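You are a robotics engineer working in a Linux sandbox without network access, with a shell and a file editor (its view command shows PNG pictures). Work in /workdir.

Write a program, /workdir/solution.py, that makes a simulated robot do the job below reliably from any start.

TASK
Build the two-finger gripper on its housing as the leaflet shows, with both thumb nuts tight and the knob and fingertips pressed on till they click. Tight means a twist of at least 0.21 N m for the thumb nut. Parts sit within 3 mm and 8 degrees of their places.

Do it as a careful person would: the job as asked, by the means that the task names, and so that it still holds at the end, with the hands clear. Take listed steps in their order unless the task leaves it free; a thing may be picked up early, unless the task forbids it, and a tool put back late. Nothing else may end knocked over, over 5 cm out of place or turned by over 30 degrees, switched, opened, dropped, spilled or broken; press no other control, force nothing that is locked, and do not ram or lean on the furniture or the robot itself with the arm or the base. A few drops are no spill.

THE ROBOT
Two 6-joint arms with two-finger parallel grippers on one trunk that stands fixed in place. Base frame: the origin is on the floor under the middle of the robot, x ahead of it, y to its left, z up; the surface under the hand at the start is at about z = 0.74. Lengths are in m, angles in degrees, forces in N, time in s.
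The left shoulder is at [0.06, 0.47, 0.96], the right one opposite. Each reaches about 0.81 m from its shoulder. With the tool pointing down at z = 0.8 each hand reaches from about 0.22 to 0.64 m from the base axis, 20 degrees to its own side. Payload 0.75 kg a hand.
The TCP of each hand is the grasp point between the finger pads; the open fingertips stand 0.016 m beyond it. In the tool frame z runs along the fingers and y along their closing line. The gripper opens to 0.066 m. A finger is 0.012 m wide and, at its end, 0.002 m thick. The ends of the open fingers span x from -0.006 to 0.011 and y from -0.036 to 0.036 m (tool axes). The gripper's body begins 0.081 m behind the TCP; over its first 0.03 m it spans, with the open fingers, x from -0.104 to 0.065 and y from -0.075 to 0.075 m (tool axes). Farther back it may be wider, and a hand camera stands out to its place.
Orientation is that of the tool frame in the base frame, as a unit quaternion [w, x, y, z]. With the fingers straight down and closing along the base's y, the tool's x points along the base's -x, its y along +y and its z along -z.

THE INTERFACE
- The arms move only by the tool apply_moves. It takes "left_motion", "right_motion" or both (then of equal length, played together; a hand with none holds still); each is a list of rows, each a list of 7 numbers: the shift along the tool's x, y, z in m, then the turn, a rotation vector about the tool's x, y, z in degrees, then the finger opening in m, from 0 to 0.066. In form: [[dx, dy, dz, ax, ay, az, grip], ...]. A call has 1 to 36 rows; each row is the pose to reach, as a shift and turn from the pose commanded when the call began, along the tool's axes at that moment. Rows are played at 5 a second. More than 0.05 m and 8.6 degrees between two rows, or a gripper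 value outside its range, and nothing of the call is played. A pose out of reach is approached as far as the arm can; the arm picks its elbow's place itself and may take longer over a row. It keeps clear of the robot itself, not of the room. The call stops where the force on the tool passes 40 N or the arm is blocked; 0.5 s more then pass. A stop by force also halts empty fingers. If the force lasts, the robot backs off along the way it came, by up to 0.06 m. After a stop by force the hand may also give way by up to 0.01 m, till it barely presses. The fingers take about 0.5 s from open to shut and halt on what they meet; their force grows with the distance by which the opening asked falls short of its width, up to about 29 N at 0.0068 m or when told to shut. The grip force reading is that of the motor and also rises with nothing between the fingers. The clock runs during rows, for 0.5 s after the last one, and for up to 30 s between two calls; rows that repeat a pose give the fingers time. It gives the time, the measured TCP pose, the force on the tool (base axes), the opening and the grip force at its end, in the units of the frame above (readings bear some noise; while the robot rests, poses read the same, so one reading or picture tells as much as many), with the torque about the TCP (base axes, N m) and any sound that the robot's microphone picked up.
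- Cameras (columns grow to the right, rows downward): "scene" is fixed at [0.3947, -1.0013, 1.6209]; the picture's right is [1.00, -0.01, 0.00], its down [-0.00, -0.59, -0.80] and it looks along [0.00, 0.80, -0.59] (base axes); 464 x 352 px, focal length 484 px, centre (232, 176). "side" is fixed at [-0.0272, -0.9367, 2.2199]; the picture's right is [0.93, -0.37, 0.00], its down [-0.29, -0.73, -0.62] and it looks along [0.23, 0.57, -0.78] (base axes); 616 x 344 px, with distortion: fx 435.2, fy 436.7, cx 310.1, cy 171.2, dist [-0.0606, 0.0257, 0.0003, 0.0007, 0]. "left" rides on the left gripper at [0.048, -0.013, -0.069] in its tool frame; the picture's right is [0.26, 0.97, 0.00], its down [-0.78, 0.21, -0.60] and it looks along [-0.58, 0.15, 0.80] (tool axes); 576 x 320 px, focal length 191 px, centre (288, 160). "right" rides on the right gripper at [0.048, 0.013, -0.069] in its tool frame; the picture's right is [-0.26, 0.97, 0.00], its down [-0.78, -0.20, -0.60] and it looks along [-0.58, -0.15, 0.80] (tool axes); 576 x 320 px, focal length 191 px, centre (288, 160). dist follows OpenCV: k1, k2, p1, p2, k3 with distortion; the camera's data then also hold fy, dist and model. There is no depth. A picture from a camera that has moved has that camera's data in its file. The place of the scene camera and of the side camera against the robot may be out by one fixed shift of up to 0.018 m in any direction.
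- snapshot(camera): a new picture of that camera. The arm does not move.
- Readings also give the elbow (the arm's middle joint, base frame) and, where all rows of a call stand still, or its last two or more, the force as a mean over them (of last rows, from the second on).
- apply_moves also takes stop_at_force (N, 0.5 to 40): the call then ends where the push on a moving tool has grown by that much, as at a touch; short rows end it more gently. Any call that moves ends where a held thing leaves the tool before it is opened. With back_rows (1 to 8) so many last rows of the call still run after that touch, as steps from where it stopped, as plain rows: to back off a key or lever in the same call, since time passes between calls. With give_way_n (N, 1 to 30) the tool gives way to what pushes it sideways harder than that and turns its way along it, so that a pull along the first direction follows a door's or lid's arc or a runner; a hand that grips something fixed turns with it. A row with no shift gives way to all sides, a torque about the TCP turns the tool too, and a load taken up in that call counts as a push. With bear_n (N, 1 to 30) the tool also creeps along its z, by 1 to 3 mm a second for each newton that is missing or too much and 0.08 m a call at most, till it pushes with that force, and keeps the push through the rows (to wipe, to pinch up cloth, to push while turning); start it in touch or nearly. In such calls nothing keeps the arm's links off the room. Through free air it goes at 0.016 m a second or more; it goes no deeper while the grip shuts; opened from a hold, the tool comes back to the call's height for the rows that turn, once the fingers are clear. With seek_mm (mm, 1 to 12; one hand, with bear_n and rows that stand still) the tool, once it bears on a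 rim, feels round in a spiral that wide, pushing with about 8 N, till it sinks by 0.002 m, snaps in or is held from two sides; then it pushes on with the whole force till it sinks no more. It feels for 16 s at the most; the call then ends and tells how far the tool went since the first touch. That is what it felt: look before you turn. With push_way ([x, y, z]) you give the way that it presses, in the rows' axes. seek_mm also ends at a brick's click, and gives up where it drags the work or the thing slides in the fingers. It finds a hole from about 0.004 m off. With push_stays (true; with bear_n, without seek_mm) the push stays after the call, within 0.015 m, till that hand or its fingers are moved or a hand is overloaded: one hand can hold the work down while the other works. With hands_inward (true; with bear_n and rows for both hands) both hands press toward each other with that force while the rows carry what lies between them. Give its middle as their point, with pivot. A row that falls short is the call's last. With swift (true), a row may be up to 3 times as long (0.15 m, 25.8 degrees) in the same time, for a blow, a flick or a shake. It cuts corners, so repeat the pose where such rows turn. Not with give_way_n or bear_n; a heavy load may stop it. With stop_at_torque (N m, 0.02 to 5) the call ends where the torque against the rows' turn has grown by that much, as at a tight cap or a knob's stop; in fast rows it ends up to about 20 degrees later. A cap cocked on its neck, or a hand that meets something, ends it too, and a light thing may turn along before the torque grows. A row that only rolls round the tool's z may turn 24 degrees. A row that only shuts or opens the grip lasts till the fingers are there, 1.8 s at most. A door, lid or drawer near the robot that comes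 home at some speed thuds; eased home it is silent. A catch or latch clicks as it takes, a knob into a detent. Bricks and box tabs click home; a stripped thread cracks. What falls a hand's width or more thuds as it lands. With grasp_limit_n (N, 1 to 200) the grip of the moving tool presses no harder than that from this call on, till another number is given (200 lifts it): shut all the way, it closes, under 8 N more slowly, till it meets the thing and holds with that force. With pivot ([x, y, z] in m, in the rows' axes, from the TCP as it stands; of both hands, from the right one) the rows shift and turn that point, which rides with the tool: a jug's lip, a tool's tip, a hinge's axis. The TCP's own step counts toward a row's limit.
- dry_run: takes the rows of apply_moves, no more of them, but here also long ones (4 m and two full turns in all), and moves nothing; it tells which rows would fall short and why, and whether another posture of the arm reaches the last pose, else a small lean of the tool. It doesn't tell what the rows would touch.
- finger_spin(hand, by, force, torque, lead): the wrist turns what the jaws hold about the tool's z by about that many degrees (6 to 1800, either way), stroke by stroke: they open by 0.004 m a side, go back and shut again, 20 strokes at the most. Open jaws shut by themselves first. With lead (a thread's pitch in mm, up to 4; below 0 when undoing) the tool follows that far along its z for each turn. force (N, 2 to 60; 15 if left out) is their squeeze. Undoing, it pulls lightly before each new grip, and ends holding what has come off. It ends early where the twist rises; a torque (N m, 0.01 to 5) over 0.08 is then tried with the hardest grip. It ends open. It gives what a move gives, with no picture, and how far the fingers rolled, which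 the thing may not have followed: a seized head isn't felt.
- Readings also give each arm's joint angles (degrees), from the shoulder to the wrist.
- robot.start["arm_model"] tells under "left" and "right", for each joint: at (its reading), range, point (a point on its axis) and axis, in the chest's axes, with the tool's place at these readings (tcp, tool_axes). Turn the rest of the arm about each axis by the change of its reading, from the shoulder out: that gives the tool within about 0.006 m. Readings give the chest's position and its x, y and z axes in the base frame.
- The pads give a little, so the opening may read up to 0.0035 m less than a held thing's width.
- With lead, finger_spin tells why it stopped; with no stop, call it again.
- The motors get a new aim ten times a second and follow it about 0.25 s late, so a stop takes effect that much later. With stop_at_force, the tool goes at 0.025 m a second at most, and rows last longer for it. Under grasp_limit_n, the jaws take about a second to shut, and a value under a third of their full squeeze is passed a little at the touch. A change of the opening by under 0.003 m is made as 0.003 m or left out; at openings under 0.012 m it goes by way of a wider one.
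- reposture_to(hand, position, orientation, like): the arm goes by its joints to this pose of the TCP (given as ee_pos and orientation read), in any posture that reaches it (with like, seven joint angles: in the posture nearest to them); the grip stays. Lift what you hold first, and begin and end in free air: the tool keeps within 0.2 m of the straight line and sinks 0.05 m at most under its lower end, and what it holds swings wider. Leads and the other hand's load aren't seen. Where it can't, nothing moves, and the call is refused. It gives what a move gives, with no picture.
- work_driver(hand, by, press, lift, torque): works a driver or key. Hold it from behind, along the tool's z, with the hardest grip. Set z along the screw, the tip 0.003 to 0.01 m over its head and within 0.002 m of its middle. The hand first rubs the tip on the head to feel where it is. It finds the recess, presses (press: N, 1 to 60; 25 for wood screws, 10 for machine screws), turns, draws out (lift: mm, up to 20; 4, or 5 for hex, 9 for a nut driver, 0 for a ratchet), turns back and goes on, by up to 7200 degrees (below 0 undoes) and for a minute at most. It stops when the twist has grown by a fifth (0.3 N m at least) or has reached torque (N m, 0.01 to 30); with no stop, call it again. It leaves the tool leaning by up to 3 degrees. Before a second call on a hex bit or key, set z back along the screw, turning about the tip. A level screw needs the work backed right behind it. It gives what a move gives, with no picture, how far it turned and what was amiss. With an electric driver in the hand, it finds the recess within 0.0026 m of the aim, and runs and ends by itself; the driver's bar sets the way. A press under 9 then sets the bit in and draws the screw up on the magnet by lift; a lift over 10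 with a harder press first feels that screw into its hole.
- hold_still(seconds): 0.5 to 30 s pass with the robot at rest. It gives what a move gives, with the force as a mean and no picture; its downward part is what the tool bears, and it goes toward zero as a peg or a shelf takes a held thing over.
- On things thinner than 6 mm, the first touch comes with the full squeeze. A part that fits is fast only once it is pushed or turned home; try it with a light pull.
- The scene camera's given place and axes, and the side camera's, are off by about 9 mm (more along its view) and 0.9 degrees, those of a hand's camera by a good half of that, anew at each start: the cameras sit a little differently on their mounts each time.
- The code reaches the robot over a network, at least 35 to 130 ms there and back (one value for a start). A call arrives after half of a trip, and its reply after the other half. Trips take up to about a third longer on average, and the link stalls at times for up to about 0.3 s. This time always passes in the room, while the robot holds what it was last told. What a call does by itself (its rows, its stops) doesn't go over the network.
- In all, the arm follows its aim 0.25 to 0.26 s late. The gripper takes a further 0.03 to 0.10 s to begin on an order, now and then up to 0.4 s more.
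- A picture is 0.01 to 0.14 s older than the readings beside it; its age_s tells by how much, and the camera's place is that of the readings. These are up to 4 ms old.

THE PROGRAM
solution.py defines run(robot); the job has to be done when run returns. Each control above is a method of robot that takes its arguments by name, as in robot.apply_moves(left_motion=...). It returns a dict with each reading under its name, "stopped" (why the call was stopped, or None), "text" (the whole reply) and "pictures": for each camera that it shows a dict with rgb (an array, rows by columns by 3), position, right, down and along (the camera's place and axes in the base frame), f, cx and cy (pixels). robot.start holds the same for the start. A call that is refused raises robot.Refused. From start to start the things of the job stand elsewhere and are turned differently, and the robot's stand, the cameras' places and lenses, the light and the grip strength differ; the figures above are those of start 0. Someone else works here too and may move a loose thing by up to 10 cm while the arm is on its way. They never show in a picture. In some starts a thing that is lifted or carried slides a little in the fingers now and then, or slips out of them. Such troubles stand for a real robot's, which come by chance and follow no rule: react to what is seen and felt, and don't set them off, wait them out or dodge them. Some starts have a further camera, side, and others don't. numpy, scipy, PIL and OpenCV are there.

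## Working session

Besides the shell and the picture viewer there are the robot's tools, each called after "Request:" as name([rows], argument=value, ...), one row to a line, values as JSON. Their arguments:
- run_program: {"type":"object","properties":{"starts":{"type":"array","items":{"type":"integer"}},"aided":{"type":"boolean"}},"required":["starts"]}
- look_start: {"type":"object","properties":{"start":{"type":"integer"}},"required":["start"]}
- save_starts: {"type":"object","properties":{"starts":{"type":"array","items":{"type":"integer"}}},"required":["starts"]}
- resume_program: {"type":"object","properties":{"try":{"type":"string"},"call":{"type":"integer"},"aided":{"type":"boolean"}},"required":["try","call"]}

Start 0 reads:
time: 0.0
left_ee_pos: [0.4133, 0.3331, 1.0585]
left_orientation: [-0.006, 0.001, 1.0, 0.002]
left_contact_force: [0.4, -0.4, 0.3]
left_moment: [-0.01, -0.03, 0.03]
left_opening: 0.0661
left_grip_force: 0.1
left_joint angles: [21.1, 4.2, 0.0, 85.2, 0.1, 91.4, 21.0]
left_elbow: [0.1359, 0.4411, 1.2549]
right_ee_pos: [0.2849, -0.0529, 1.0477]
right_orientation: [-0.003, 0.001, 1.0, -0.006]
right_contact_force: [0.7, -0.5, 0.1]
right_moment: [0.03, 0.02, -0.02]
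right_opening: 0.0661
right_grip_force: 0.0
right_joint angles: [61.7, 24.6, 0.0, 57.8, -0.1, 98.3, 61.7]
right_elbow: [0.145, -0.3119, 1.2079]
chest position: [0.0001, -0.0001, 0.96]
chest axes: [[1.0, -0.0002, 0.0], [0.0002, 1.0, 0.0], [0.0, 0.0, 1.0]]
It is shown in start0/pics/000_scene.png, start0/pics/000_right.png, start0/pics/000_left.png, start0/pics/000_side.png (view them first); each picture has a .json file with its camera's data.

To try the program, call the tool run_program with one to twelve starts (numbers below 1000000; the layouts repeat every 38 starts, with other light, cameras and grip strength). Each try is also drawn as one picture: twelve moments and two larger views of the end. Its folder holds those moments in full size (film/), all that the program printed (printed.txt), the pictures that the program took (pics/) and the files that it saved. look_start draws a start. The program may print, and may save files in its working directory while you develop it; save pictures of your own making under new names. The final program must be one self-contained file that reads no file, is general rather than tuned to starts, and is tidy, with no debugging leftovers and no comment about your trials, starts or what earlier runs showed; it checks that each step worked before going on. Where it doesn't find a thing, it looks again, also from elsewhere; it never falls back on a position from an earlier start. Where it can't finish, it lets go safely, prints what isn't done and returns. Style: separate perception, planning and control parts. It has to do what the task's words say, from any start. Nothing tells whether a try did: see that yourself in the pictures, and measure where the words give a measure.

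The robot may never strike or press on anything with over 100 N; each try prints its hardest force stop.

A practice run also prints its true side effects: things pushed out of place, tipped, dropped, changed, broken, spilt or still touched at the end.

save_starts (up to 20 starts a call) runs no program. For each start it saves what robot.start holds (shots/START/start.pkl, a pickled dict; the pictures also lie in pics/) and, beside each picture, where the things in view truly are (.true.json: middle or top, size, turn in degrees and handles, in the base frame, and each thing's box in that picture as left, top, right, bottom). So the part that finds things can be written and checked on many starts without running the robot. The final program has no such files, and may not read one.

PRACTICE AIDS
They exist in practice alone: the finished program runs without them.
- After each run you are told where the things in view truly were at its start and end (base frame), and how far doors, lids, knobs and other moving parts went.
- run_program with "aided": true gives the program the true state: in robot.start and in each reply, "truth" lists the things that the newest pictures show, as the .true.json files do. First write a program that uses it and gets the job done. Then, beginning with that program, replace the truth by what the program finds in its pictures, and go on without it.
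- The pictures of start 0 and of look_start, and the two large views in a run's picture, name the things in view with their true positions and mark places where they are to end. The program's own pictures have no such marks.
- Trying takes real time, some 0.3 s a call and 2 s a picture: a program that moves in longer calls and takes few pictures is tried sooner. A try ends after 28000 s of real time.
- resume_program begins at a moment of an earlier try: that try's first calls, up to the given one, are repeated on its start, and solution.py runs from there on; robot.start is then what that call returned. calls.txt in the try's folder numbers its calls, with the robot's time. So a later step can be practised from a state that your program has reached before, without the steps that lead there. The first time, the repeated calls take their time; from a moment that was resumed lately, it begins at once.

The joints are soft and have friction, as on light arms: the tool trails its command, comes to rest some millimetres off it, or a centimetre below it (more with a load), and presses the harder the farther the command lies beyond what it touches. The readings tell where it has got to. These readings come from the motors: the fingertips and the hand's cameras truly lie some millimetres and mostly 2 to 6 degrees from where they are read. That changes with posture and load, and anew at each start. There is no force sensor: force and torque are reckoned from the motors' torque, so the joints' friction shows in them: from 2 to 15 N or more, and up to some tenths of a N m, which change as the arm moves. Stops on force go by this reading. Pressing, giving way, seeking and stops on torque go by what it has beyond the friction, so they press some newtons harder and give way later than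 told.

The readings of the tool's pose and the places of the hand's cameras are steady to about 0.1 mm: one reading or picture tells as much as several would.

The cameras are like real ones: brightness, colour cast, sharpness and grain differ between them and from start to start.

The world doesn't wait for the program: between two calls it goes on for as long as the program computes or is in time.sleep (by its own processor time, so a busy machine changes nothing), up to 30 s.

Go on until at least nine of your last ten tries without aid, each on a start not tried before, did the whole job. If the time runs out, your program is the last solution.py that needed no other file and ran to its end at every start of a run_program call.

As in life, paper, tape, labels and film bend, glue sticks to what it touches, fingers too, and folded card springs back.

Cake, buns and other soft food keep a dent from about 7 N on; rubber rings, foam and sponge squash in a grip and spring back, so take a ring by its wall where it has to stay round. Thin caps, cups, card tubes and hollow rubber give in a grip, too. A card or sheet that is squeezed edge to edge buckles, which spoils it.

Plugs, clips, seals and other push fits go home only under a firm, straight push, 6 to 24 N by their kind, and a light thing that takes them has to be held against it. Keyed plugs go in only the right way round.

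```bash
cd /workdir; ls -laR . | head -50; nproc; free -g; python3 -c "import sys; print(sys.version)"; pip list 2>/dev/null
```

```text
.:
total 16
drwxr-xr-x  4 agent agent 4096 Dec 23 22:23 .
drwxr-xr-x 22 root  root  4096 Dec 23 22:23 ..
drwxr-xr-x  2 agent agent 4096 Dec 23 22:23 pics
drwxr-xr-x  3 agent agent 4096 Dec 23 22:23 start0

./pics:
total 8
drwxr-xr-x 2 agent agent 4096 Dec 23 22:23 .
drwxr-xr-x 4 agent agent 4096 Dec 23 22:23 ..

./start0:
total 12
drwxr-xr-x 3 agent agent 4096 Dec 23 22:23 .
drwxr-xr-x 4 agent agent 4096 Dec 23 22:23 ..
drwxr-xr-x 2 agent agent 4096 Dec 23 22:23 pics

./start0/pics:
total 1052
drwxr-xr-x 2 agent agent   4096 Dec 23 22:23 .
drwxr-xr-x 3 agent agent   4096 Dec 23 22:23 ..
-rw-r--r-- 1 agent agent    196 Jan  1  1970 000_left.json
-rw-r--r-- 1 agent agent 228636 Jan  1  1970 000_left.png
-rw-r--r-- 1 agent agent    198 Jan  1  1970 000_right.json
-rw-r--r-- 1 agent agent 272880 Jan  1  1970 000_right.png
-rw-r--r-- 1 agent agent    195 Jan  1  1970 000_scene.json
-rw-r--r-- 1 agent agent 238826 Jan  1  1970 000_scene.png
-rw-r--r-- 1 agent agent    275 Jan  1  1970 000_side.json
-rw-r--r-- 1 agent agent 305584 Jan  1  1970 000_side.png
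2
               total        used        free      shared  buff/cache   available
Mem:               3           0           3           0           0           3
Swap:              0           0           0
3.13.15 (main, Aug  5 2026, 12:25:43) [GCC 15.3.0]
```

View /workdir/start0/pics/000_scene.png

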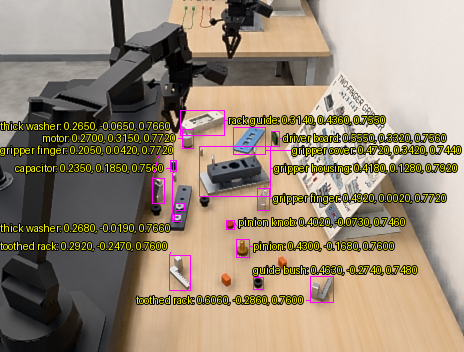

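View /workdir/start0/pics/000_right.png

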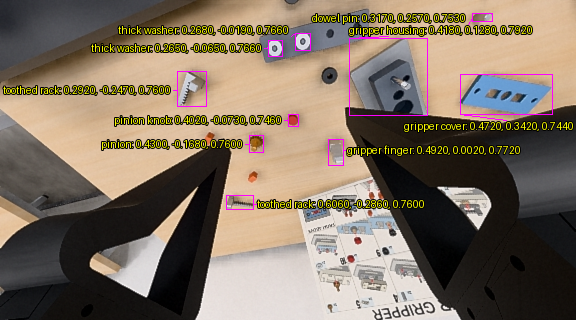

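View /workdir/start0/pics/000_left.png

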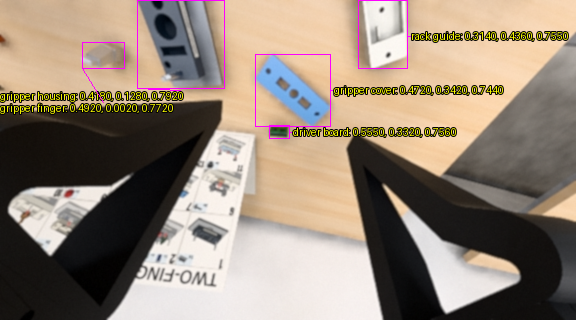

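View /workdir/start0/pics/000_side.png

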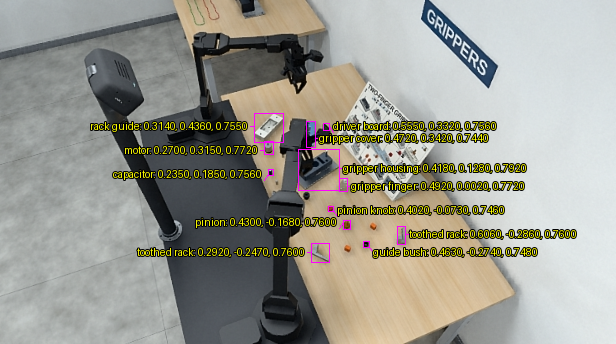

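Request:
save_starts(starts=[0,1,2,3,4,5,6,7,8,9,10,11,12,13,14,15,16,17,18,19])

```text
shots/0: start.pkl, pics/000_scene.true.json, pics/000_right.true.json, pics/000_left.true.json, pics/000_side.true.json
shots/1: start.pkl, pics/000_scene.true.json, pics/000_right.true.json, pics/000_left.true.json, pics/000_side.true.json
shots/2: start.pkl, pics/000_scene.true.json, pics/000_right.true.json, pics/000_left.true.json, pics/000_side.true.json
shots/3: start.pkl, pics/000_scene.true.json, pics/000_right.true.json, pics/000_left.true.json, pics/000_side.true.json
shots/4: start.pkl, pics/000_scene.true.json, pics/000_right.true.json, pics/000_left.true.json, pics/000_side.true.json
shots/5: start.pkl, pics/000_scene.true.json, pics/000_right.true.json, pics/000_left.true.json, pics/000_side.true.json
shots/6: start.pkl, pics/000_scene.true.json, pics/000_right.true.json, pics/000_left.true.json, pics/000_side.true.json
shots/7: start.pkl, pics/000_scene.true.json, pics/000_right.true.json, pics/000_left.true.json, pics/000_side.true.json
shots/8: start.pkl, pics/000_scene.true.json, pics/000_right.true.json, pics/000_left.true.json, pics/000_side.true.json
shots/9: start.pkl, pics/000_scene.true.json, pics/000_right.true.json, pics/000_left.true.json, pics/000_side.true.json
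shots/10: start.pkl, pics/000_scene.true.json, pics/000_right.true.json, pics/000_left.true.json, pics/000_side.true.json
shots/11: start.pkl, pics/000_scene.true.json, pics/000_right.true.json, pics/000_left.true.json, pics/000_side.true.json
shots/12: start.pkl, pics/000_scene.true.json, pics/000_right.true.json, pics/000_left.true.json, pics/000_side.true.json
shots/13: start.pkl, pics/000_scene.true.json, pics/000_right.true.json, pics/000_left.true.json, pics/000_side.true.json
shots/14: start.pkl, pics/000_scene.true.json, pics/000_right.true.json, pics/000_left.true.json, pics/000_side.true.json
shots/15: start.pkl, pics/000_scene.true.json, pics/000_right.true.json, pics/000_left.true.json, pics/000_side.true.json
shots/16: start.pkl, pics/000_scene.true.json, pics/000_right.true.json, pics/000_left.true.json, pics/000_side.true.json
shots/17: start.pkl, pics/000_scene.true.json, pics/000_right.true.json, pics/000_left.true.json, pics/000_side.true.json
shots/18: start.pkl, pics/000_scene.true.json, pics/000_right.true.json, pics/000_left.true.json, pics/000_side.true.json
shots/19: start.pkl, pics/000_scene.true.json, pics/000_right.true.json, pics/000_left.true.json, pics/000_side.true.json
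```

```bash
cd /workdir; ls -R shots/0; python3 - <<'E'
import pickle, json, numpy as np
d=pickle.load(open('shots/0/start.pkl','rb'))
def show(d,ind=0):
    for k,v in d.items():
        if isinstance(v,dict):
            print(' '*ind,k); show(v,ind+2)
        elif isinstance(v,np.ndarray): print(' '*ind,k,v.shape)
        else: print(' '*ind,k,repr(v)[:3000])
show(d)
for c in ['scene','right','left','side']:
    print(c)
    t=json.load(open(f'shots/0/pics/000_{c}.true.json'))
    if isinstance(t,dict):
        for k,v in t.items():
            if isinstance(v,list):
                for x in v: print('  ',x)
            else: print(k,v)
    else:
        for x in t: print('  ',x)
E
```

```text
shots/0:
pics
start.pkl

shots/0/pics:
000_left.json
000_left.png
000_left.true.json
000_right.json
000_right.png
000_right.true.json
000_scene.json
000_scene.png
000_scene.true.json
000_side.json
000_side.png
000_side.true.json
 stopped None
 text 'time: 0.0\nleft_ee_pos: [0.4133, 0.3331, 1.0585]\nleft_orientation: [-0.006, 0.001, 1.0, 0.002]\nleft_contact_force: [0.4, -0.4, 0.3]\nleft_moment: [-0.01, -0.03, 0.03]\nleft_opening: 0.0661\nleft_grip_force: 0.1\nleft_joint angles: [21.1, 4.2, 0.0, 85.2, 0.1, 91.4, 21.0]\nleft_elbow: [0.1359, 0.4411, 1.2549]\nright_ee_pos: [0.2849, -0.0529, 1.0477]\nright_orientation: [-0.003, 0.001, 1.0, -0.006]\nright_contact_force: [0.7, -0.5, 0.1]\nright_moment: [0.03, 0.02, -0.02]\nright_opening: 0.0661\nright_grip_force: 0.0\nright_joint angles: [61.7, 24.6, 0.0, 57.8, -0.1, 98.3, 61.7]\nright_elbow: [0.145, -0.3119, 1.2079]\nchest position: [0.0001, -0.0001, 0.96]\nchest axes: [[1.0, -0.0002, 0.0], [0.0002, 1.0, 0.0], [0.0, 0.0, 1.0]]'
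 time 0.0
 left_ee_pos [0.4133, 0.3331, 1.0585]
 left_orientation [-0.006, 0.001, 1.0, 0.002]
 left_contact_force [0.4, -0.4, 0.3]
 left_moment [-0.01, -0.03, 0.03]
 left_opening 0.0661
 left_grip_force 0.1
 left_joint angles [21.1, 4.2, 0.0, 85.2, 0.1, 91.4, 21.0]
 left_elbow [0.1359, 0.4411, 1.2549]
 right_ee_pos [0.2849, -0.0529, 1.0477]
 right_orientation [-0.003, 0.001, 1.0, -0.006]
 right_contact_force [0.7, -0.5, 0.1]
 right_moment [0.03, 0.02, -0.02]
 right_opening 0.0661
 right_grip_force 0.0
 right_joint angles [61.7, 24.6, 0.0, 57.8, -0.1, 98.3, 61.7]
 right_elbow [0.145, -0.3119, 1.2079]
 chest position [0.0001, -0.0001, 0.96]
 chest axes [[1.0, -0.0002, 0.0], [0.0002, 1.0, 0.0], [0.0, 0.0, 1.0]]
 pictures
   scene
     position (3,)
     right (3,)
     down (3,)
     along (3,)
     f 483.6
     cx 232.0
     cy 176.0
     age_s 0.089
     rgb (352, 464, 3)
   right
     position (3,)
     right (3,)
     down (3,)
     along (3,)
     f 191.3
     cx 288.0
     cy 160.0
     age_s 0.044
     rgb (320, 576, 3)
   left
     position (3,)
     right (3,)
     down (3,)
     along (3,)
     f 191.3
     cx 288.0
     cy 160.0
     age_s 0.045
     rgb (320, 576, 3)
   side
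     position (3,)
     right (3,)
     down (3,)
     along (3,)
     f 435.2
     cx 310.1
     cy 171.2
     fy 436.7
     dist (5,)
     model 'radial'
     age_s 0.113
     rgb (344, 616, 3)
 arm_model
   left
     at [21.13, 4.19, 0.0, 85.15, 0.06, 91.4, 21.0]
     range [[-175.0, 175.0], [-104.0, 70.0], [0.0, 0.0], [2.0, 178.0], [-175.0, 175.0], [-105.0, 126.0], [-175.0, 175.0]]
     point [[0.06, 0.47, -0.048], [0.06, 0.47, 0.0], [0.06, 0.47, 0.0], [0.1358, 0.4407, 0.2949], [0.3224, 0.3686, 0.2972], [0.4157, 0.3326, 0.2983], [0.4143, 0.333, 0.1936]]
     axis [[0.0, 0.0, -1.0], [0.3604, 0.9328, 0.0], [0.0, 0.0, 0.0], [0.3604, 0.9328, 0.0], [-0.9327, 0.3604, -0.0115], [0.3604, 0.9328, -0.001], [0.0125, -0.0037, 0.9999]]
     slides [False, False, False, False, False, False, False]
     tcp [0.4132, 0.3333, 0.0986]
     tool_axes [[-0.9999, 0.0014, 0.0117], [0.0015, 1.0, 0.0037], [-0.0117, 0.0037, -0.9999]]
   right
     at [61.71, 24.61, 0.0, 57.83, -0.06, 98.34, 61.7]
     range [[-175.0, 175.0], [-104.0, 70.0], [0.0, 0.0], [2.0, 178.0], [-175.0, 175.0], [-105.0, 126.0], [-175.0, 175.0]]
     point [[0.06, -0.47, -0.048], [0.06, -0.47, 0.0], [0.06, -0.47, 0.0], [0.1449, -0.3123, 0.248], [0.2388, -0.1377, 0.2743], [0.2858, -0.0505, 0.2875], [0.2853, -0.0518, 0.1827]]
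     axis [[0.0, 0.0, 1.0], [-0.8805, 0.474, 0.0], [0.0, 0.0, 0.0], [-0.8805, 0.474, 0.0], [0.4699, 0.8729, 0.1317], [-0.8805, 0.4741, -0.001], [-0.0055, -0.0123, -0.9999]]
     slides [False, False, False, False, False, False, False]
     tcp [0.2848, -0.0529, 0.0877]
     tool_axes [[-1.0, 0.0009, 0.0047], [0.0008, 0.9999, -0.0123], [-0.0047, -0.0123, -0.9999]]
scene
time_s 0.0
   {'name': 'gripper housing', 'centre': [0.418, 0.128, 0.792], 'size': [0.19, 0.1, 0.104], 'yaw': -162.0, 'tilt': 0, 'foot_top_z': [0.74, 0.844], 'box': [199, 146, 270, 196]}
   {'name': 'motor', 'centre': [0.27, 0.315, 0.772], 'size': [0.032, 0.032, 0.063], 'yaw': 71.0, 'tilt': 0, 'foot_top_z': [0.74, 0.803], 'box': [182, 129, 193, 148]}
   {'name': 'driver board', 'centre': [0.555, 0.332, 0.756], 'size': [0.012, 0.04, 0.033], 'yaw': -167.0, 'tilt': 0, 'foot_top_z': [0.74, 0.773], 'box': [271, 131, 279, 146]}
   {'name': 'capacitor', 'centre': [0.235, 0.185, 0.756], 'size': [0.016, 0.016, 0.032], 'yaw': 51.0, 'tilt': 0, 'foot_top_z': [0.74, 0.772], 'box': [170, 160, 176, 171]}
   {'name': 'rack guide', 'centre': [0.314, 0.436, 0.755], 'size': [0.15, 0.056, 0.03], 'yaw': -145.0, 'tilt': 0, 'foot_top_z': [0.74, 0.77], 'box': [180, 110, 224, 135]}
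   {'name': 'gripper cover', 'centre': [0.472, 0.342, 0.744], 'size': [0.15, 0.056, 0.009], 'yaw': -115.0, 'tilt': 0, 'foot_top_z': [0.74, 0.749], 'box': [233, 127, 265, 154]}
   {'name': 'pinion', 'centre': [0.43, -0.168, 0.76], 'size': [0.031, 0.032, 0.04], 'yaw': -56.0, 'tilt': 0, 'foot_top_z': [0.74, 0.78], 'box': [236, 239, 249, 257]}
   {'name': 'guide bush', 'centre': [0.463, -0.274, 0.748], 'size': [0.022, 0.022, 0.017], 'yaw': 49.0, 'tilt': 0, 'foot_top_z': [0.74, 0.757], 'box': [253, 277, 263, 289]}
   {'name': 'toothed rack', 'centre': [0.606, -0.286, 0.76], 'size': [0.07, 0.031, 0.04], 'yaw': -117.0, 'tilt': 0, 'foot_top_z': [0.74, 0.78], 'box': [310, 276, 333, 302]}
   {'name': 'thick washer', 'centre': [0.268, -0.019, 0.766], 'size': [0.023, 0.023, 0.004], 'yaw': -94.0, 'tilt': 0, 'foot_top_z': [0.764, 0.768], 'box': [175, 203, 184, 210]}
   {'name': 'gripper finger', 'centre': [0.205, 0.042, 0.772], 'size': [0.028, 0.024, 0.065], 'yaw': -136.0, 'tilt': 0, 'foot_top_z': [0.74, 0.805], 'box': [152, 178, 164, 203]}
   {'name': 'dowel pin', 'centre': [0.317, 0.257, 0.753], 'size': [0.01, 0.01, 0.026], 'yaw': -46.0, 'tilt': 0, 'foot_top_z': [0.74, 0.766]}
   {'name': 'toothed rack', 'centre': [0.292, -0.247, 0.76], 'size': [0.07, 0.031, 0.04], 'yaw': 130.0, 'tilt': 0, 'foot_top_z': [0.74, 0.78], 'box': [169, 255, 190, 290]}
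   {'name': 'thick washer', 'centre': [0.265, -0.065, 0.766], 'size': [0.023, 0.023, 0.004], 'yaw': -94.0, 'tilt': 0, 'foot_top_z': [0.764, 0.768], 'box': [172, 214, 181, 221]}
   {'name': 'gripper finger', 'centre': [0.492, 0.002, 0.772], 'size': [0.028, 0.024, 0.065], 'yaw': 168.0, 'tilt': 0, 'foot_top_z': [0.74, 0.805], 'box': [257, 188, 269, 210]}
   {'name': 'pinion knob', 'centre': [0.402, -0.073, 0.746], 'size': [0.022, 0.022, 0.013], 'yaw': 102.0, 'tilt': 0, 'foot_top_z': [0.74, 0.753], 'box': [226, 220, 234, 229]}
right
time_s 0.0
   {'name': 'gripper housing', 'centre': [0.418, 0.128, 0.792], 'size': [0.19, 0.1, 0.104], 'yaw': -162.0, 'tilt': 0, 'foot_top_z': [0.74, 0.844], 'box': [349, 38, 427, 115]}
   {'name': 'motor', 'centre': [0.27, 0.315, 0.772], 'size': [0.032, 0.032, 0.063], 'yaw': 71.0, 'tilt': 0, 'foot_top_z': [0.74, 0.803]}
   {'name': 'driver board', 'centre': [0.555, 0.332, 0.756], 'size': [0.012, 0.04, 0.033], 'yaw': -167.0, 'tilt': 0, 'foot_top_z': [0.74, 0.773]}
   {'name': 'capacitor', 'centre': [0.235, 0.185, 0.756], 'size': [0.016, 0.016, 0.032], 'yaw': 51.0, 'tilt': 0, 'foot_top_z': [0.74, 0.772]}
   {'name': 'rack guide', 'centre': [0.314, 0.436, 0.755], 'size': [0.15, 0.056, 0.03], 'yaw': -145.0, 'tilt': 0, 'foot_top_z': [0.74, 0.77]}
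   {'name': 'gripper cover', 'centre': [0.472, 0.342, 0.744], 'size': [0.15, 0.056, 0.009], 'yaw': -115.0, 'tilt': 0, 'foot_top_z': [0.74, 0.749], 'box': [460, 74, 552, 114]}
   {'name': 'pinion', 'centre': [0.43, -0.168, 0.76], 'size': [0.031, 0.032, 0.04], 'yaw': -56.0, 'tilt': 0, 'foot_top_z': [0.74, 0.78], 'box': [249, 135, 263, 152]}
   {'name': 'guide bush', 'centre': [0.463, -0.274, 0.748], 'size': [0.022, 0.022, 0.017], 'yaw': 49.0, 'tilt': 0, 'foot_top_z': [0.74, 0.757]}
   {'name': 'toothed rack', 'centre': [0.606, -0.286, 0.76], 'size': [0.07, 0.031, 0.04], 'yaw': -117.0, 'tilt': 0, 'foot_top_z': [0.74, 0.78], 'box': [226, 195, 253, 209]}
   {'name': 'thick washer', 'centre': [0.268, -0.019, 0.766], 'size': [0.023, 0.023, 0.004], 'yaw': -94.0, 'tilt': 0, 'foot_top_z': [0.764, 0.768], 'box': [295, 33, 310, 50]}
   {'name': 'gripper finger', 'centre': [0.205, 0.042, 0.772], 'size': [0.028, 0.024, 0.065], 'yaw': -136.0, 'tilt': 0, 'foot_top_z': [0.74, 0.805]}
   {'name': 'dowel pin', 'centre': [0.317, 0.257, 0.753], 'size': [0.01, 0.01, 0.026], 'yaw': -46.0, 'tilt': 0, 'foot_top_z': [0.74, 0.766], 'box': [472, 13, 492, 21]}
   {'name': 'toothed rack', 'centre': [0.292, -0.247, 0.76], 'size': [0.07, 0.031, 0.04], 'yaw': 130.0, 'tilt': 0, 'foot_top_z': [0.74, 0.78], 'box': [177, 71, 206, 106]}
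   {'name': 'thick washer', 'centre': [0.265, -0.065, 0.766], 'size': [0.023, 0.023, 0.004], 'yaw': -94.0, 'tilt': 0, 'foot_top_z': [0.764, 0.768], 'box': [268, 40, 282, 56]}
   {'name': 'gripper finger', 'centre': [0.492, 0.002, 0.772], 'size': [0.028, 0.024, 0.065], 'yaw': 168.0, 'tilt': 0, 'foot_top_z': [0.74, 0.805], 'box': [328, 139, 343, 165]}
   {'name': 'pinion knob', 'centre': [0.402, -0.073, 0.746], 'size': [0.022, 0.022, 0.013], 'yaw': 102.0, 'tilt': 0, 'foot_top_z': [0.74, 0.753], 'box': [288, 114, 298, 126]}
left
time_s 0.0
   {'name': 'gripper housing', 'centre': [0.418, 0.128, 0.792], 'size': [0.19, 0.1, 0.104], 'yaw': -162.0, 'tilt': 0, 'foot_top_z': [0.74, 0.844], 'box': [137, 0, 224, 88]}
   {'name': 'motor', 'centre': [0.27, 0.315, 0.772], 'size': [0.032, 0.032, 0.063], 'yaw': 71.0, 'tilt': 0, 'foot_top_z': [0.74, 0.803]}
   {'name': 'driver board', 'centre': [0.555, 0.332, 0.756], 'size': [0.012, 0.04, 0.033], 'yaw': -167.0, 'tilt': 0, 'foot_top_z': [0.74, 0.773], 'box': [269, 125, 289, 138]}
   {'name': 'capacitor', 'centre': [0.235, 0.185, 0.756], 'size': [0.016, 0.016, 0.032], 'yaw': 51.0, 'tilt': 0, 'foot_top_z': [0.74, 0.772]}
   {'name': 'rack guide', 'centre': [0.314, 0.436, 0.755], 'size': [0.15, 0.056, 0.03], 'yaw': -145.0, 'tilt': 0, 'foot_top_z': [0.74, 0.77], 'box': [358, 0, 407, 68]}
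   {'name': 'gripper cover', 'centre': [0.472, 0.342, 0.744], 'size': [0.15, 0.056, 0.009], 'yaw': -115.0, 'tilt': 0, 'foot_top_z': [0.74, 0.749], 'box': [255, 54, 330, 126]}
   {'name': 'pinion', 'centre': [0.43, -0.168, 0.76], 'size': [0.031, 0.032, 0.04], 'yaw': -56.0, 'tilt': 0, 'foot_top_z': [0.74, 0.78]}
   {'name': 'guide bush', 'centre': [0.463, -0.274, 0.748], 'size': [0.022, 0.022, 0.017], 'yaw': 49.0, 'tilt': 0, 'foot_top_z': [0.74, 0.757]}
   {'name': 'toothed rack', 'centre': [0.606, -0.286, 0.76], 'size': [0.07, 0.031, 0.04], 'yaw': -117.0, 'tilt': 0, 'foot_top_z': [0.74, 0.78]}
   {'name': 'thick washer', 'centre': [0.268, -0.019, 0.766], 'size': [0.023, 0.023, 0.004], 'yaw': -94.0, 'tilt': 0, 'foot_top_z': [0.764, 0.768]}
   {'name': 'gripper finger', 'centre': [0.205, 0.042, 0.772], 'size': [0.028, 0.024, 0.065], 'yaw': -136.0, 'tilt': 0, 'foot_top_z': [0.74, 0.805]}
   {'name': 'dowel pin', 'centre': [0.317, 0.257, 0.753], 'size': [0.01, 0.01, 0.026], 'yaw': -46.0, 'tilt': 0, 'foot_top_z': [0.74, 0.766]}
   {'name': 'toothed rack', 'centre': [0.292, -0.247, 0.76], 'size': [0.07, 0.031, 0.04], 'yaw': 130.0, 'tilt': 0, 'foot_top_z': [0.74, 0.78]}
   {'name': 'thick washer', 'centre': [0.265, -0.065, 0.766], 'size': [0.023, 0.023, 0.004], 'yaw': -94.0, 'tilt': 0, 'foot_top_z': [0.764, 0.768]}
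   {'name': 'gripper finger', 'centre': [0.492, 0.002, 0.772], 'size': [0.028, 0.024, 0.065], 'yaw': 168.0, 'tilt': 0, 'foot_top_z': [0.74, 0.805], 'box': [82, 42, 124, 68]}
   {'name': 'pinion knob', 'centre': [0.402, -0.073, 0.746], 'size': [0.022, 0.022, 0.013], 'yaw': 102.0, 'tilt': 0, 'foot_top_z': [0.74, 0.753]}
side
time_s 0.0
   {'name': 'gripper housing', 'centre': [0.418, 0.128, 0.792], 'size': [0.19, 0.1, 0.104], 'yaw': -162.0, 'tilt': 0, 'foot_top_z': [0.74, 0.844], 'box': [298, 149, 339, 190]}
   {'name': 'motor', 'centre': [0.27, 0.315, 0.772], 'size': [0.032, 0.032, 0.063], 'yaw': 71.0, 'tilt': 0, 'foot_top_z': [0.74, 0.803], 'box': [264, 141, 273, 154]}
   {'name': 'driver board', 'centre': [0.555, 0.332, 0.756], 'size': [0.012, 0.04, 0.033], 'yaw': -167.0, 'tilt': 0, 'foot_top_z': [0.74, 0.773], 'box': [323, 123, 329, 130]}
   {'name': 'capacitor', 'centre': [0.235, 0.185, 0.756], 'size': [0.016, 0.016, 0.032], 'yaw': 51.0, 'tilt': 0, 'foot_top_z': [0.74, 0.772], 'box': [268, 169, 273, 175]}
   {'name': 'rack guide', 'centre': [0.314, 0.436, 0.755], 'size': [0.15, 0.056, 0.03], 'yaw': -145.0, 'tilt': 0, 'foot_top_z': [0.74, 0.77], 'box': [254, 113, 283, 142]}
   {'name': 'gripper cover', 'centre': [0.472, 0.342, 0.744], 'size': [0.15, 0.056, 0.009], 'yaw': -115.0, 'tilt': 0, 'foot_top_z': [0.74, 0.749], 'box': [306, 121, 315, 147]}
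   {'name': 'pinion', 'centre': [0.43, -0.168, 0.76], 'size': [0.031, 0.032, 0.04], 'yaw': -56.0, 'tilt': 0, 'foot_top_z': [0.74, 0.78], 'box': [343, 220, 350, 229]}
   {'name': 'guide bush', 'centre': [0.463, -0.274, 0.748], 'size': [0.022, 0.022, 0.017], 'yaw': 49.0, 'tilt': 0, 'foot_top_z': [0.74, 0.757], 'box': [363, 241, 369, 247]}
   {'name': 'toothed rack', 'centre': [0.606, -0.286, 0.76], 'size': [0.07, 0.031, 0.04], 'yaw': -117.0, 'tilt': 0, 'foot_top_z': [0.74, 0.78], 'box': [397, 226, 405, 244]}
   {'name': 'thick washer', 'centre': [0.268, -0.019, 0.766], 'size': [0.023, 0.023, 0.004], 'yaw': -94.0, 'tilt': 0, 'foot_top_z': [0.764, 0.768]}
   {'name': 'gripper finger', 'centre': [0.205, 0.042, 0.772], 'size': [0.028, 0.024, 0.065], 'yaw': -136.0, 'tilt': 0, 'foot_top_z': [0.74, 0.805]}
   {'name': 'dowel pin', 'centre': [0.317, 0.257, 0.753], 'size': [0.01, 0.01, 0.026], 'yaw': -46.0, 'tilt': 0, 'foot_top_z': [0.74, 0.766]}
   {'name': 'toothed rack', 'centre': [0.292, -0.247, 0.76], 'size': [0.07, 0.031, 0.04], 'yaw': 130.0, 'tilt': 0, 'foot_top_z': [0.74, 0.78], 'box': [311, 243, 329, 262]}
   {'name': 'thick washer', 'centre': [0.265, -0.065, 0.766], 'size': [0.023, 0.023, 0.004], 'yaw': -94.0, 'tilt': 0, 'foot_top_z': [0.764, 0.768]}
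   {'name': 'gripper finger', 'centre': [0.492, 0.002, 0.772], 'size': [0.028, 0.024, 0.065], 'yaw': 168.0, 'tilt': 0, 'foot_top_z': [0.74, 0.805], 'box': [339, 178, 347, 191]}
   {'name': 'pinion knob', 'centre': [0.402, -0.073, 0.746], 'size': [0.022, 0.022, 0.013], 'yaw': 102.0, 'tilt': 0, 'foot_top_z': [0.74, 0.753], 'box': [328, 206, 333, 211]}
```

Request:
save_starts(starts=[20,21,22,23,24,25,26,27])

```text
shots/20: start.pkl, pics/000_scene.true.json, pics/000_right.true.json, pics/000_left.true.json, pics/000_side.true.json
shots/21: start.pkl, pics/000_scene.true.json, pics/000_right.true.json, pics/000_left.true.json, pics/000_side.true.json
shots/22: start.pkl, pics/000_scene.true.json, pics/000_right.true.json, pics/000_left.true.json, pics/000_side.true.json
shots/23: start.pkl, pics/000_scene.true.json, pics/000_right.true.json, pics/000_left.true.json, pics/000_side.true.json
shots/24: start.pkl, pics/000_scene.true.json, pics/000_right.true.json, pics/000_left.true.json, pics/000_side.true.json
shots/25: start.pkl, pics/000_scene.true.json, pics/000_right.true.json, pics/000_left.true.json, pics/000_side.true.json
shots/26: start.pkl, pics/000_scene.true.json, pics/000_right.true.json, pics/000_left.true.json, pics/000_side.true.json
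shots/27: start.pkl, pics/000_scene.true.json, pics/000_right.true.json, pics/000_left.true.json, pics/000_side.true.json
```

```bash
cd /workdir; mkdir -p v; python3 - <<'E'
from PIL import Image
import os
for c in ['scene','right','left']:
    im=Image.open(f'shots/0/pics/000_{c}.png'); im.resize((im.width*3,im.height*3),Image.LANCZOS).save(f'v/{c}.png')
W=Image.new('RGB',(464*4,352*3))
for i in range(12):
    W.paste(Image.open(f'shots/{i}/pics/000_scene.png'),((i%4)*464,(i//4)*352))
W.save('v/m.png')
E
```

```text
(no output)
```

View /workdir/v/scene.png

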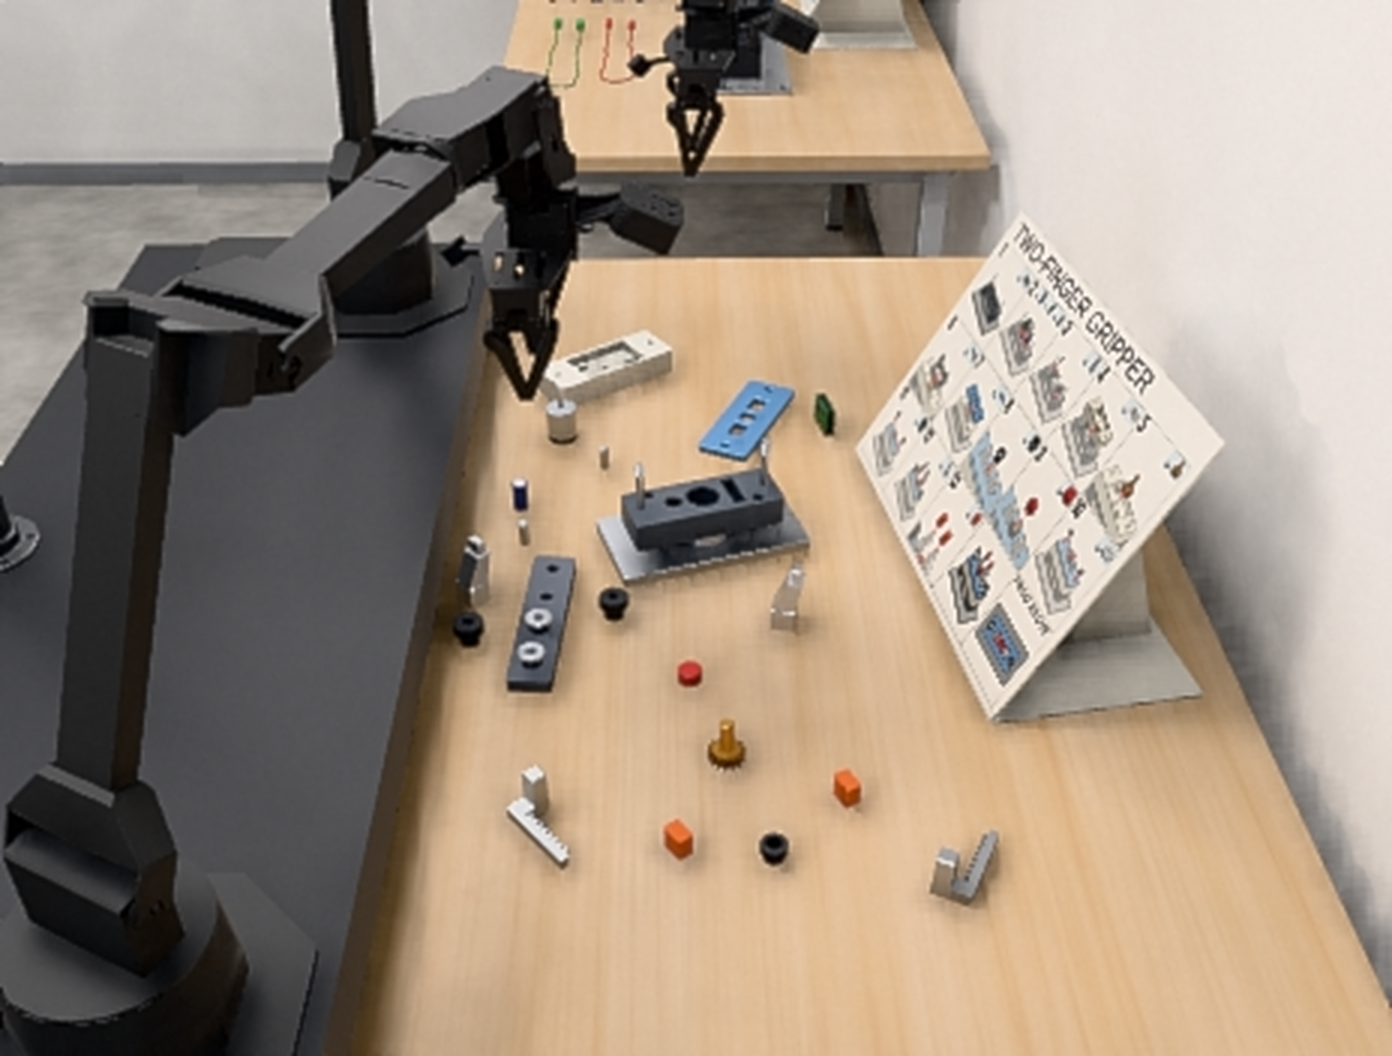

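View /workdir/v/right.png

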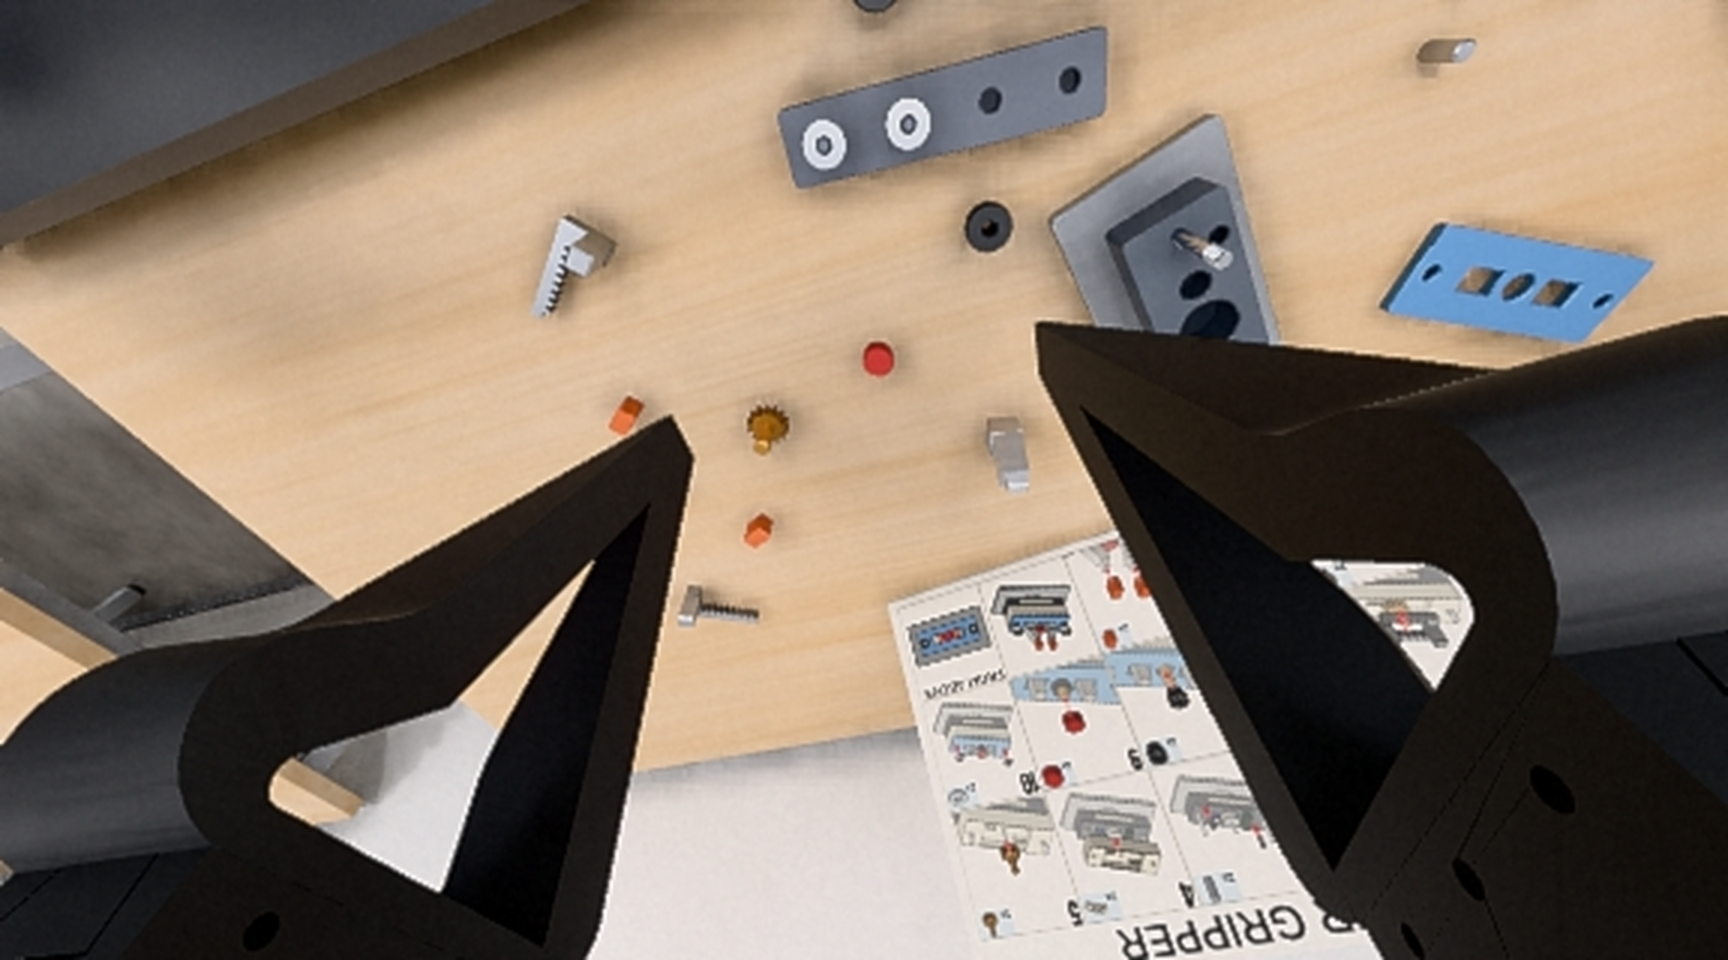

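View /workdir/v/m.png

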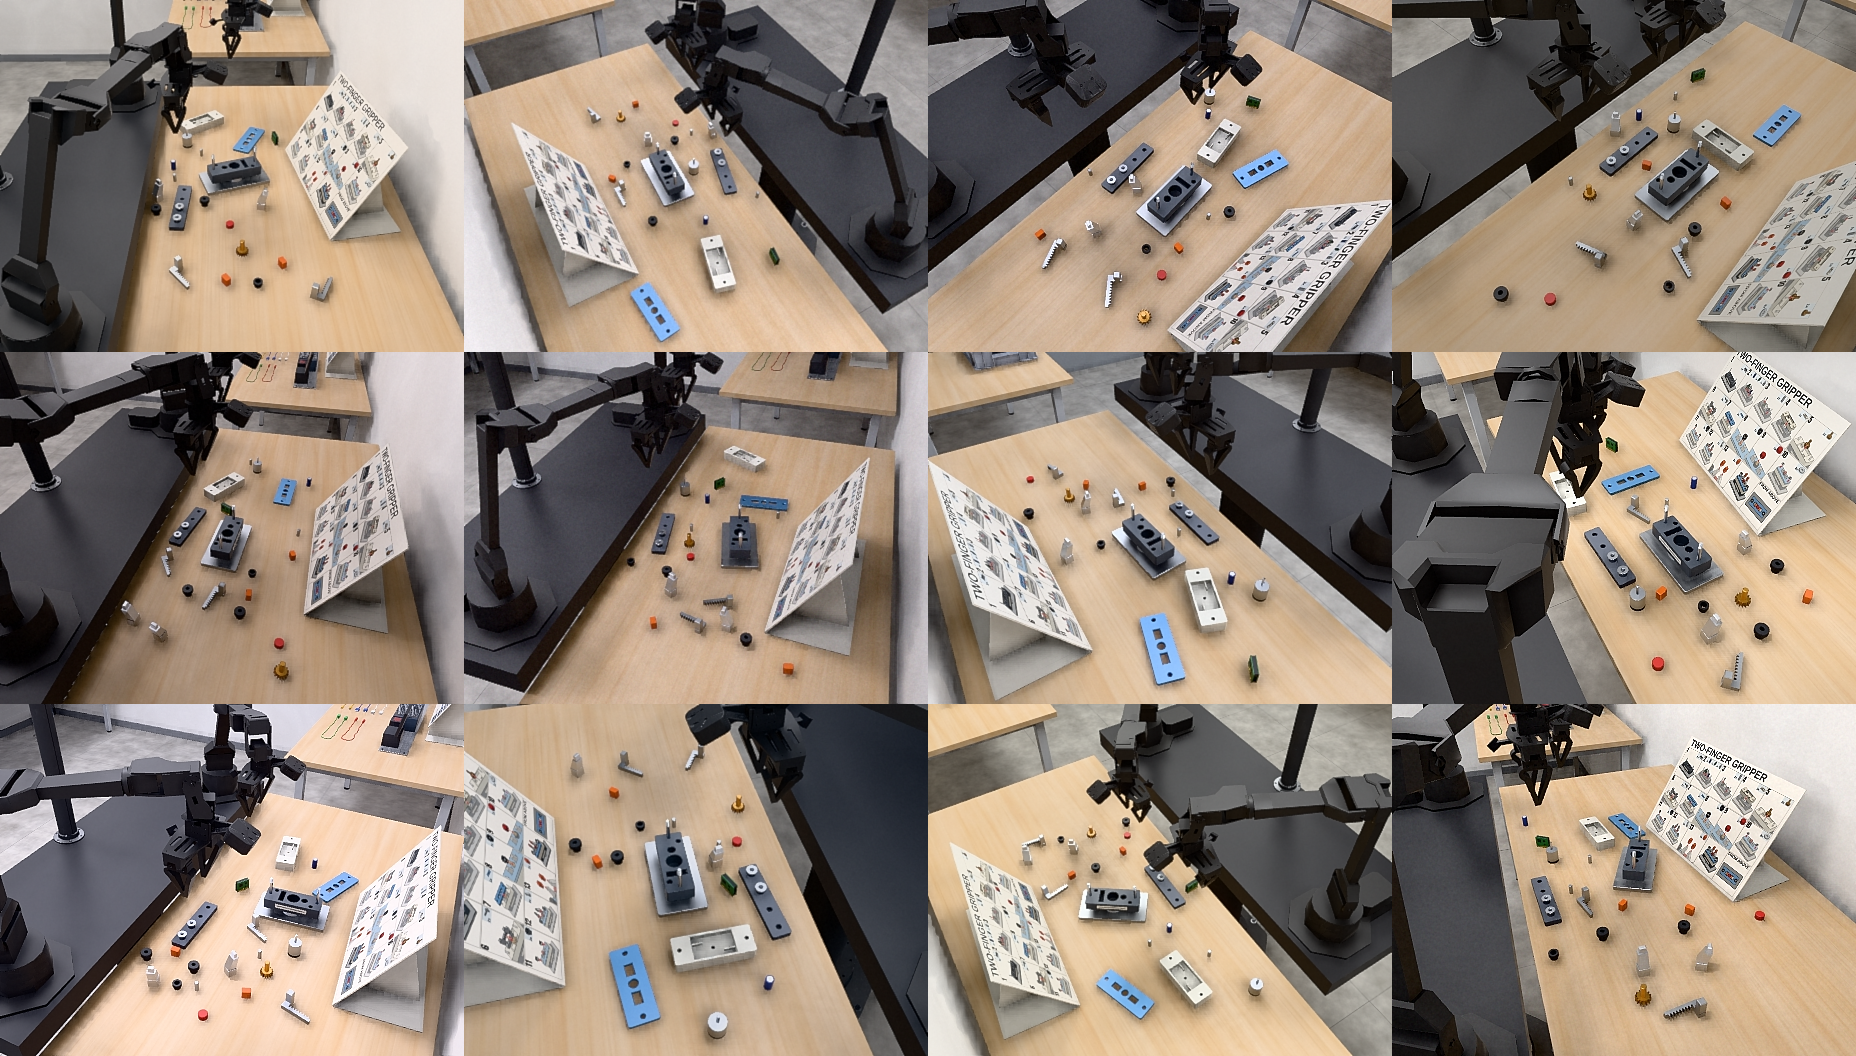

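Request:
look_start(start=7)

```text
time: 0.0
left_ee_pos: [0.3878, 0.1571, 0.9676]
left_orientation: [-0.004, 0.0, 1.0, 0.005]
left_contact_force: [0.4, 0.5, -0.5]
left_moment: [-0.01, 0.01, -0.01]
left_opening: 0.066
left_grip_force: 0.1
left_joint angles: [43.7, 20.4, 0.0, 79.8, -0.1, 80.6, 43.7]
left_elbow: [0.1761, 0.3591, 1.2199]
right_ee_pos: [0.2714, -0.1035, 1.0682]
right_orientation: [-0.003, 0.0, 1.0, -0.006]
right_contact_force: [-0.1, 0.2, 0.3]
right_moment: [0.02, 0.0, -0.01]
right_opening: 0.066
right_grip_force: 0.0
right_joint angles: [60.1, 13.4, 0.0, 70.9, 0.0, 96.6, 60.0]
right_elbow: [0.124, -0.3603, 1.2381]
chest position: [-0.0, -0.0001, 0.9601]
chest axes: [[1.0, -0.0002, 0.0], [0.0002, 1.0, 0.0], [0.0, 0.0, 1.0]]
pictures: runs/003_start7/pics/000_scene.png, runs/003_start7/pics/000_right.png, runs/003_start7/pics/000_left.png, runs/003_start7/pics/000_side.png
```

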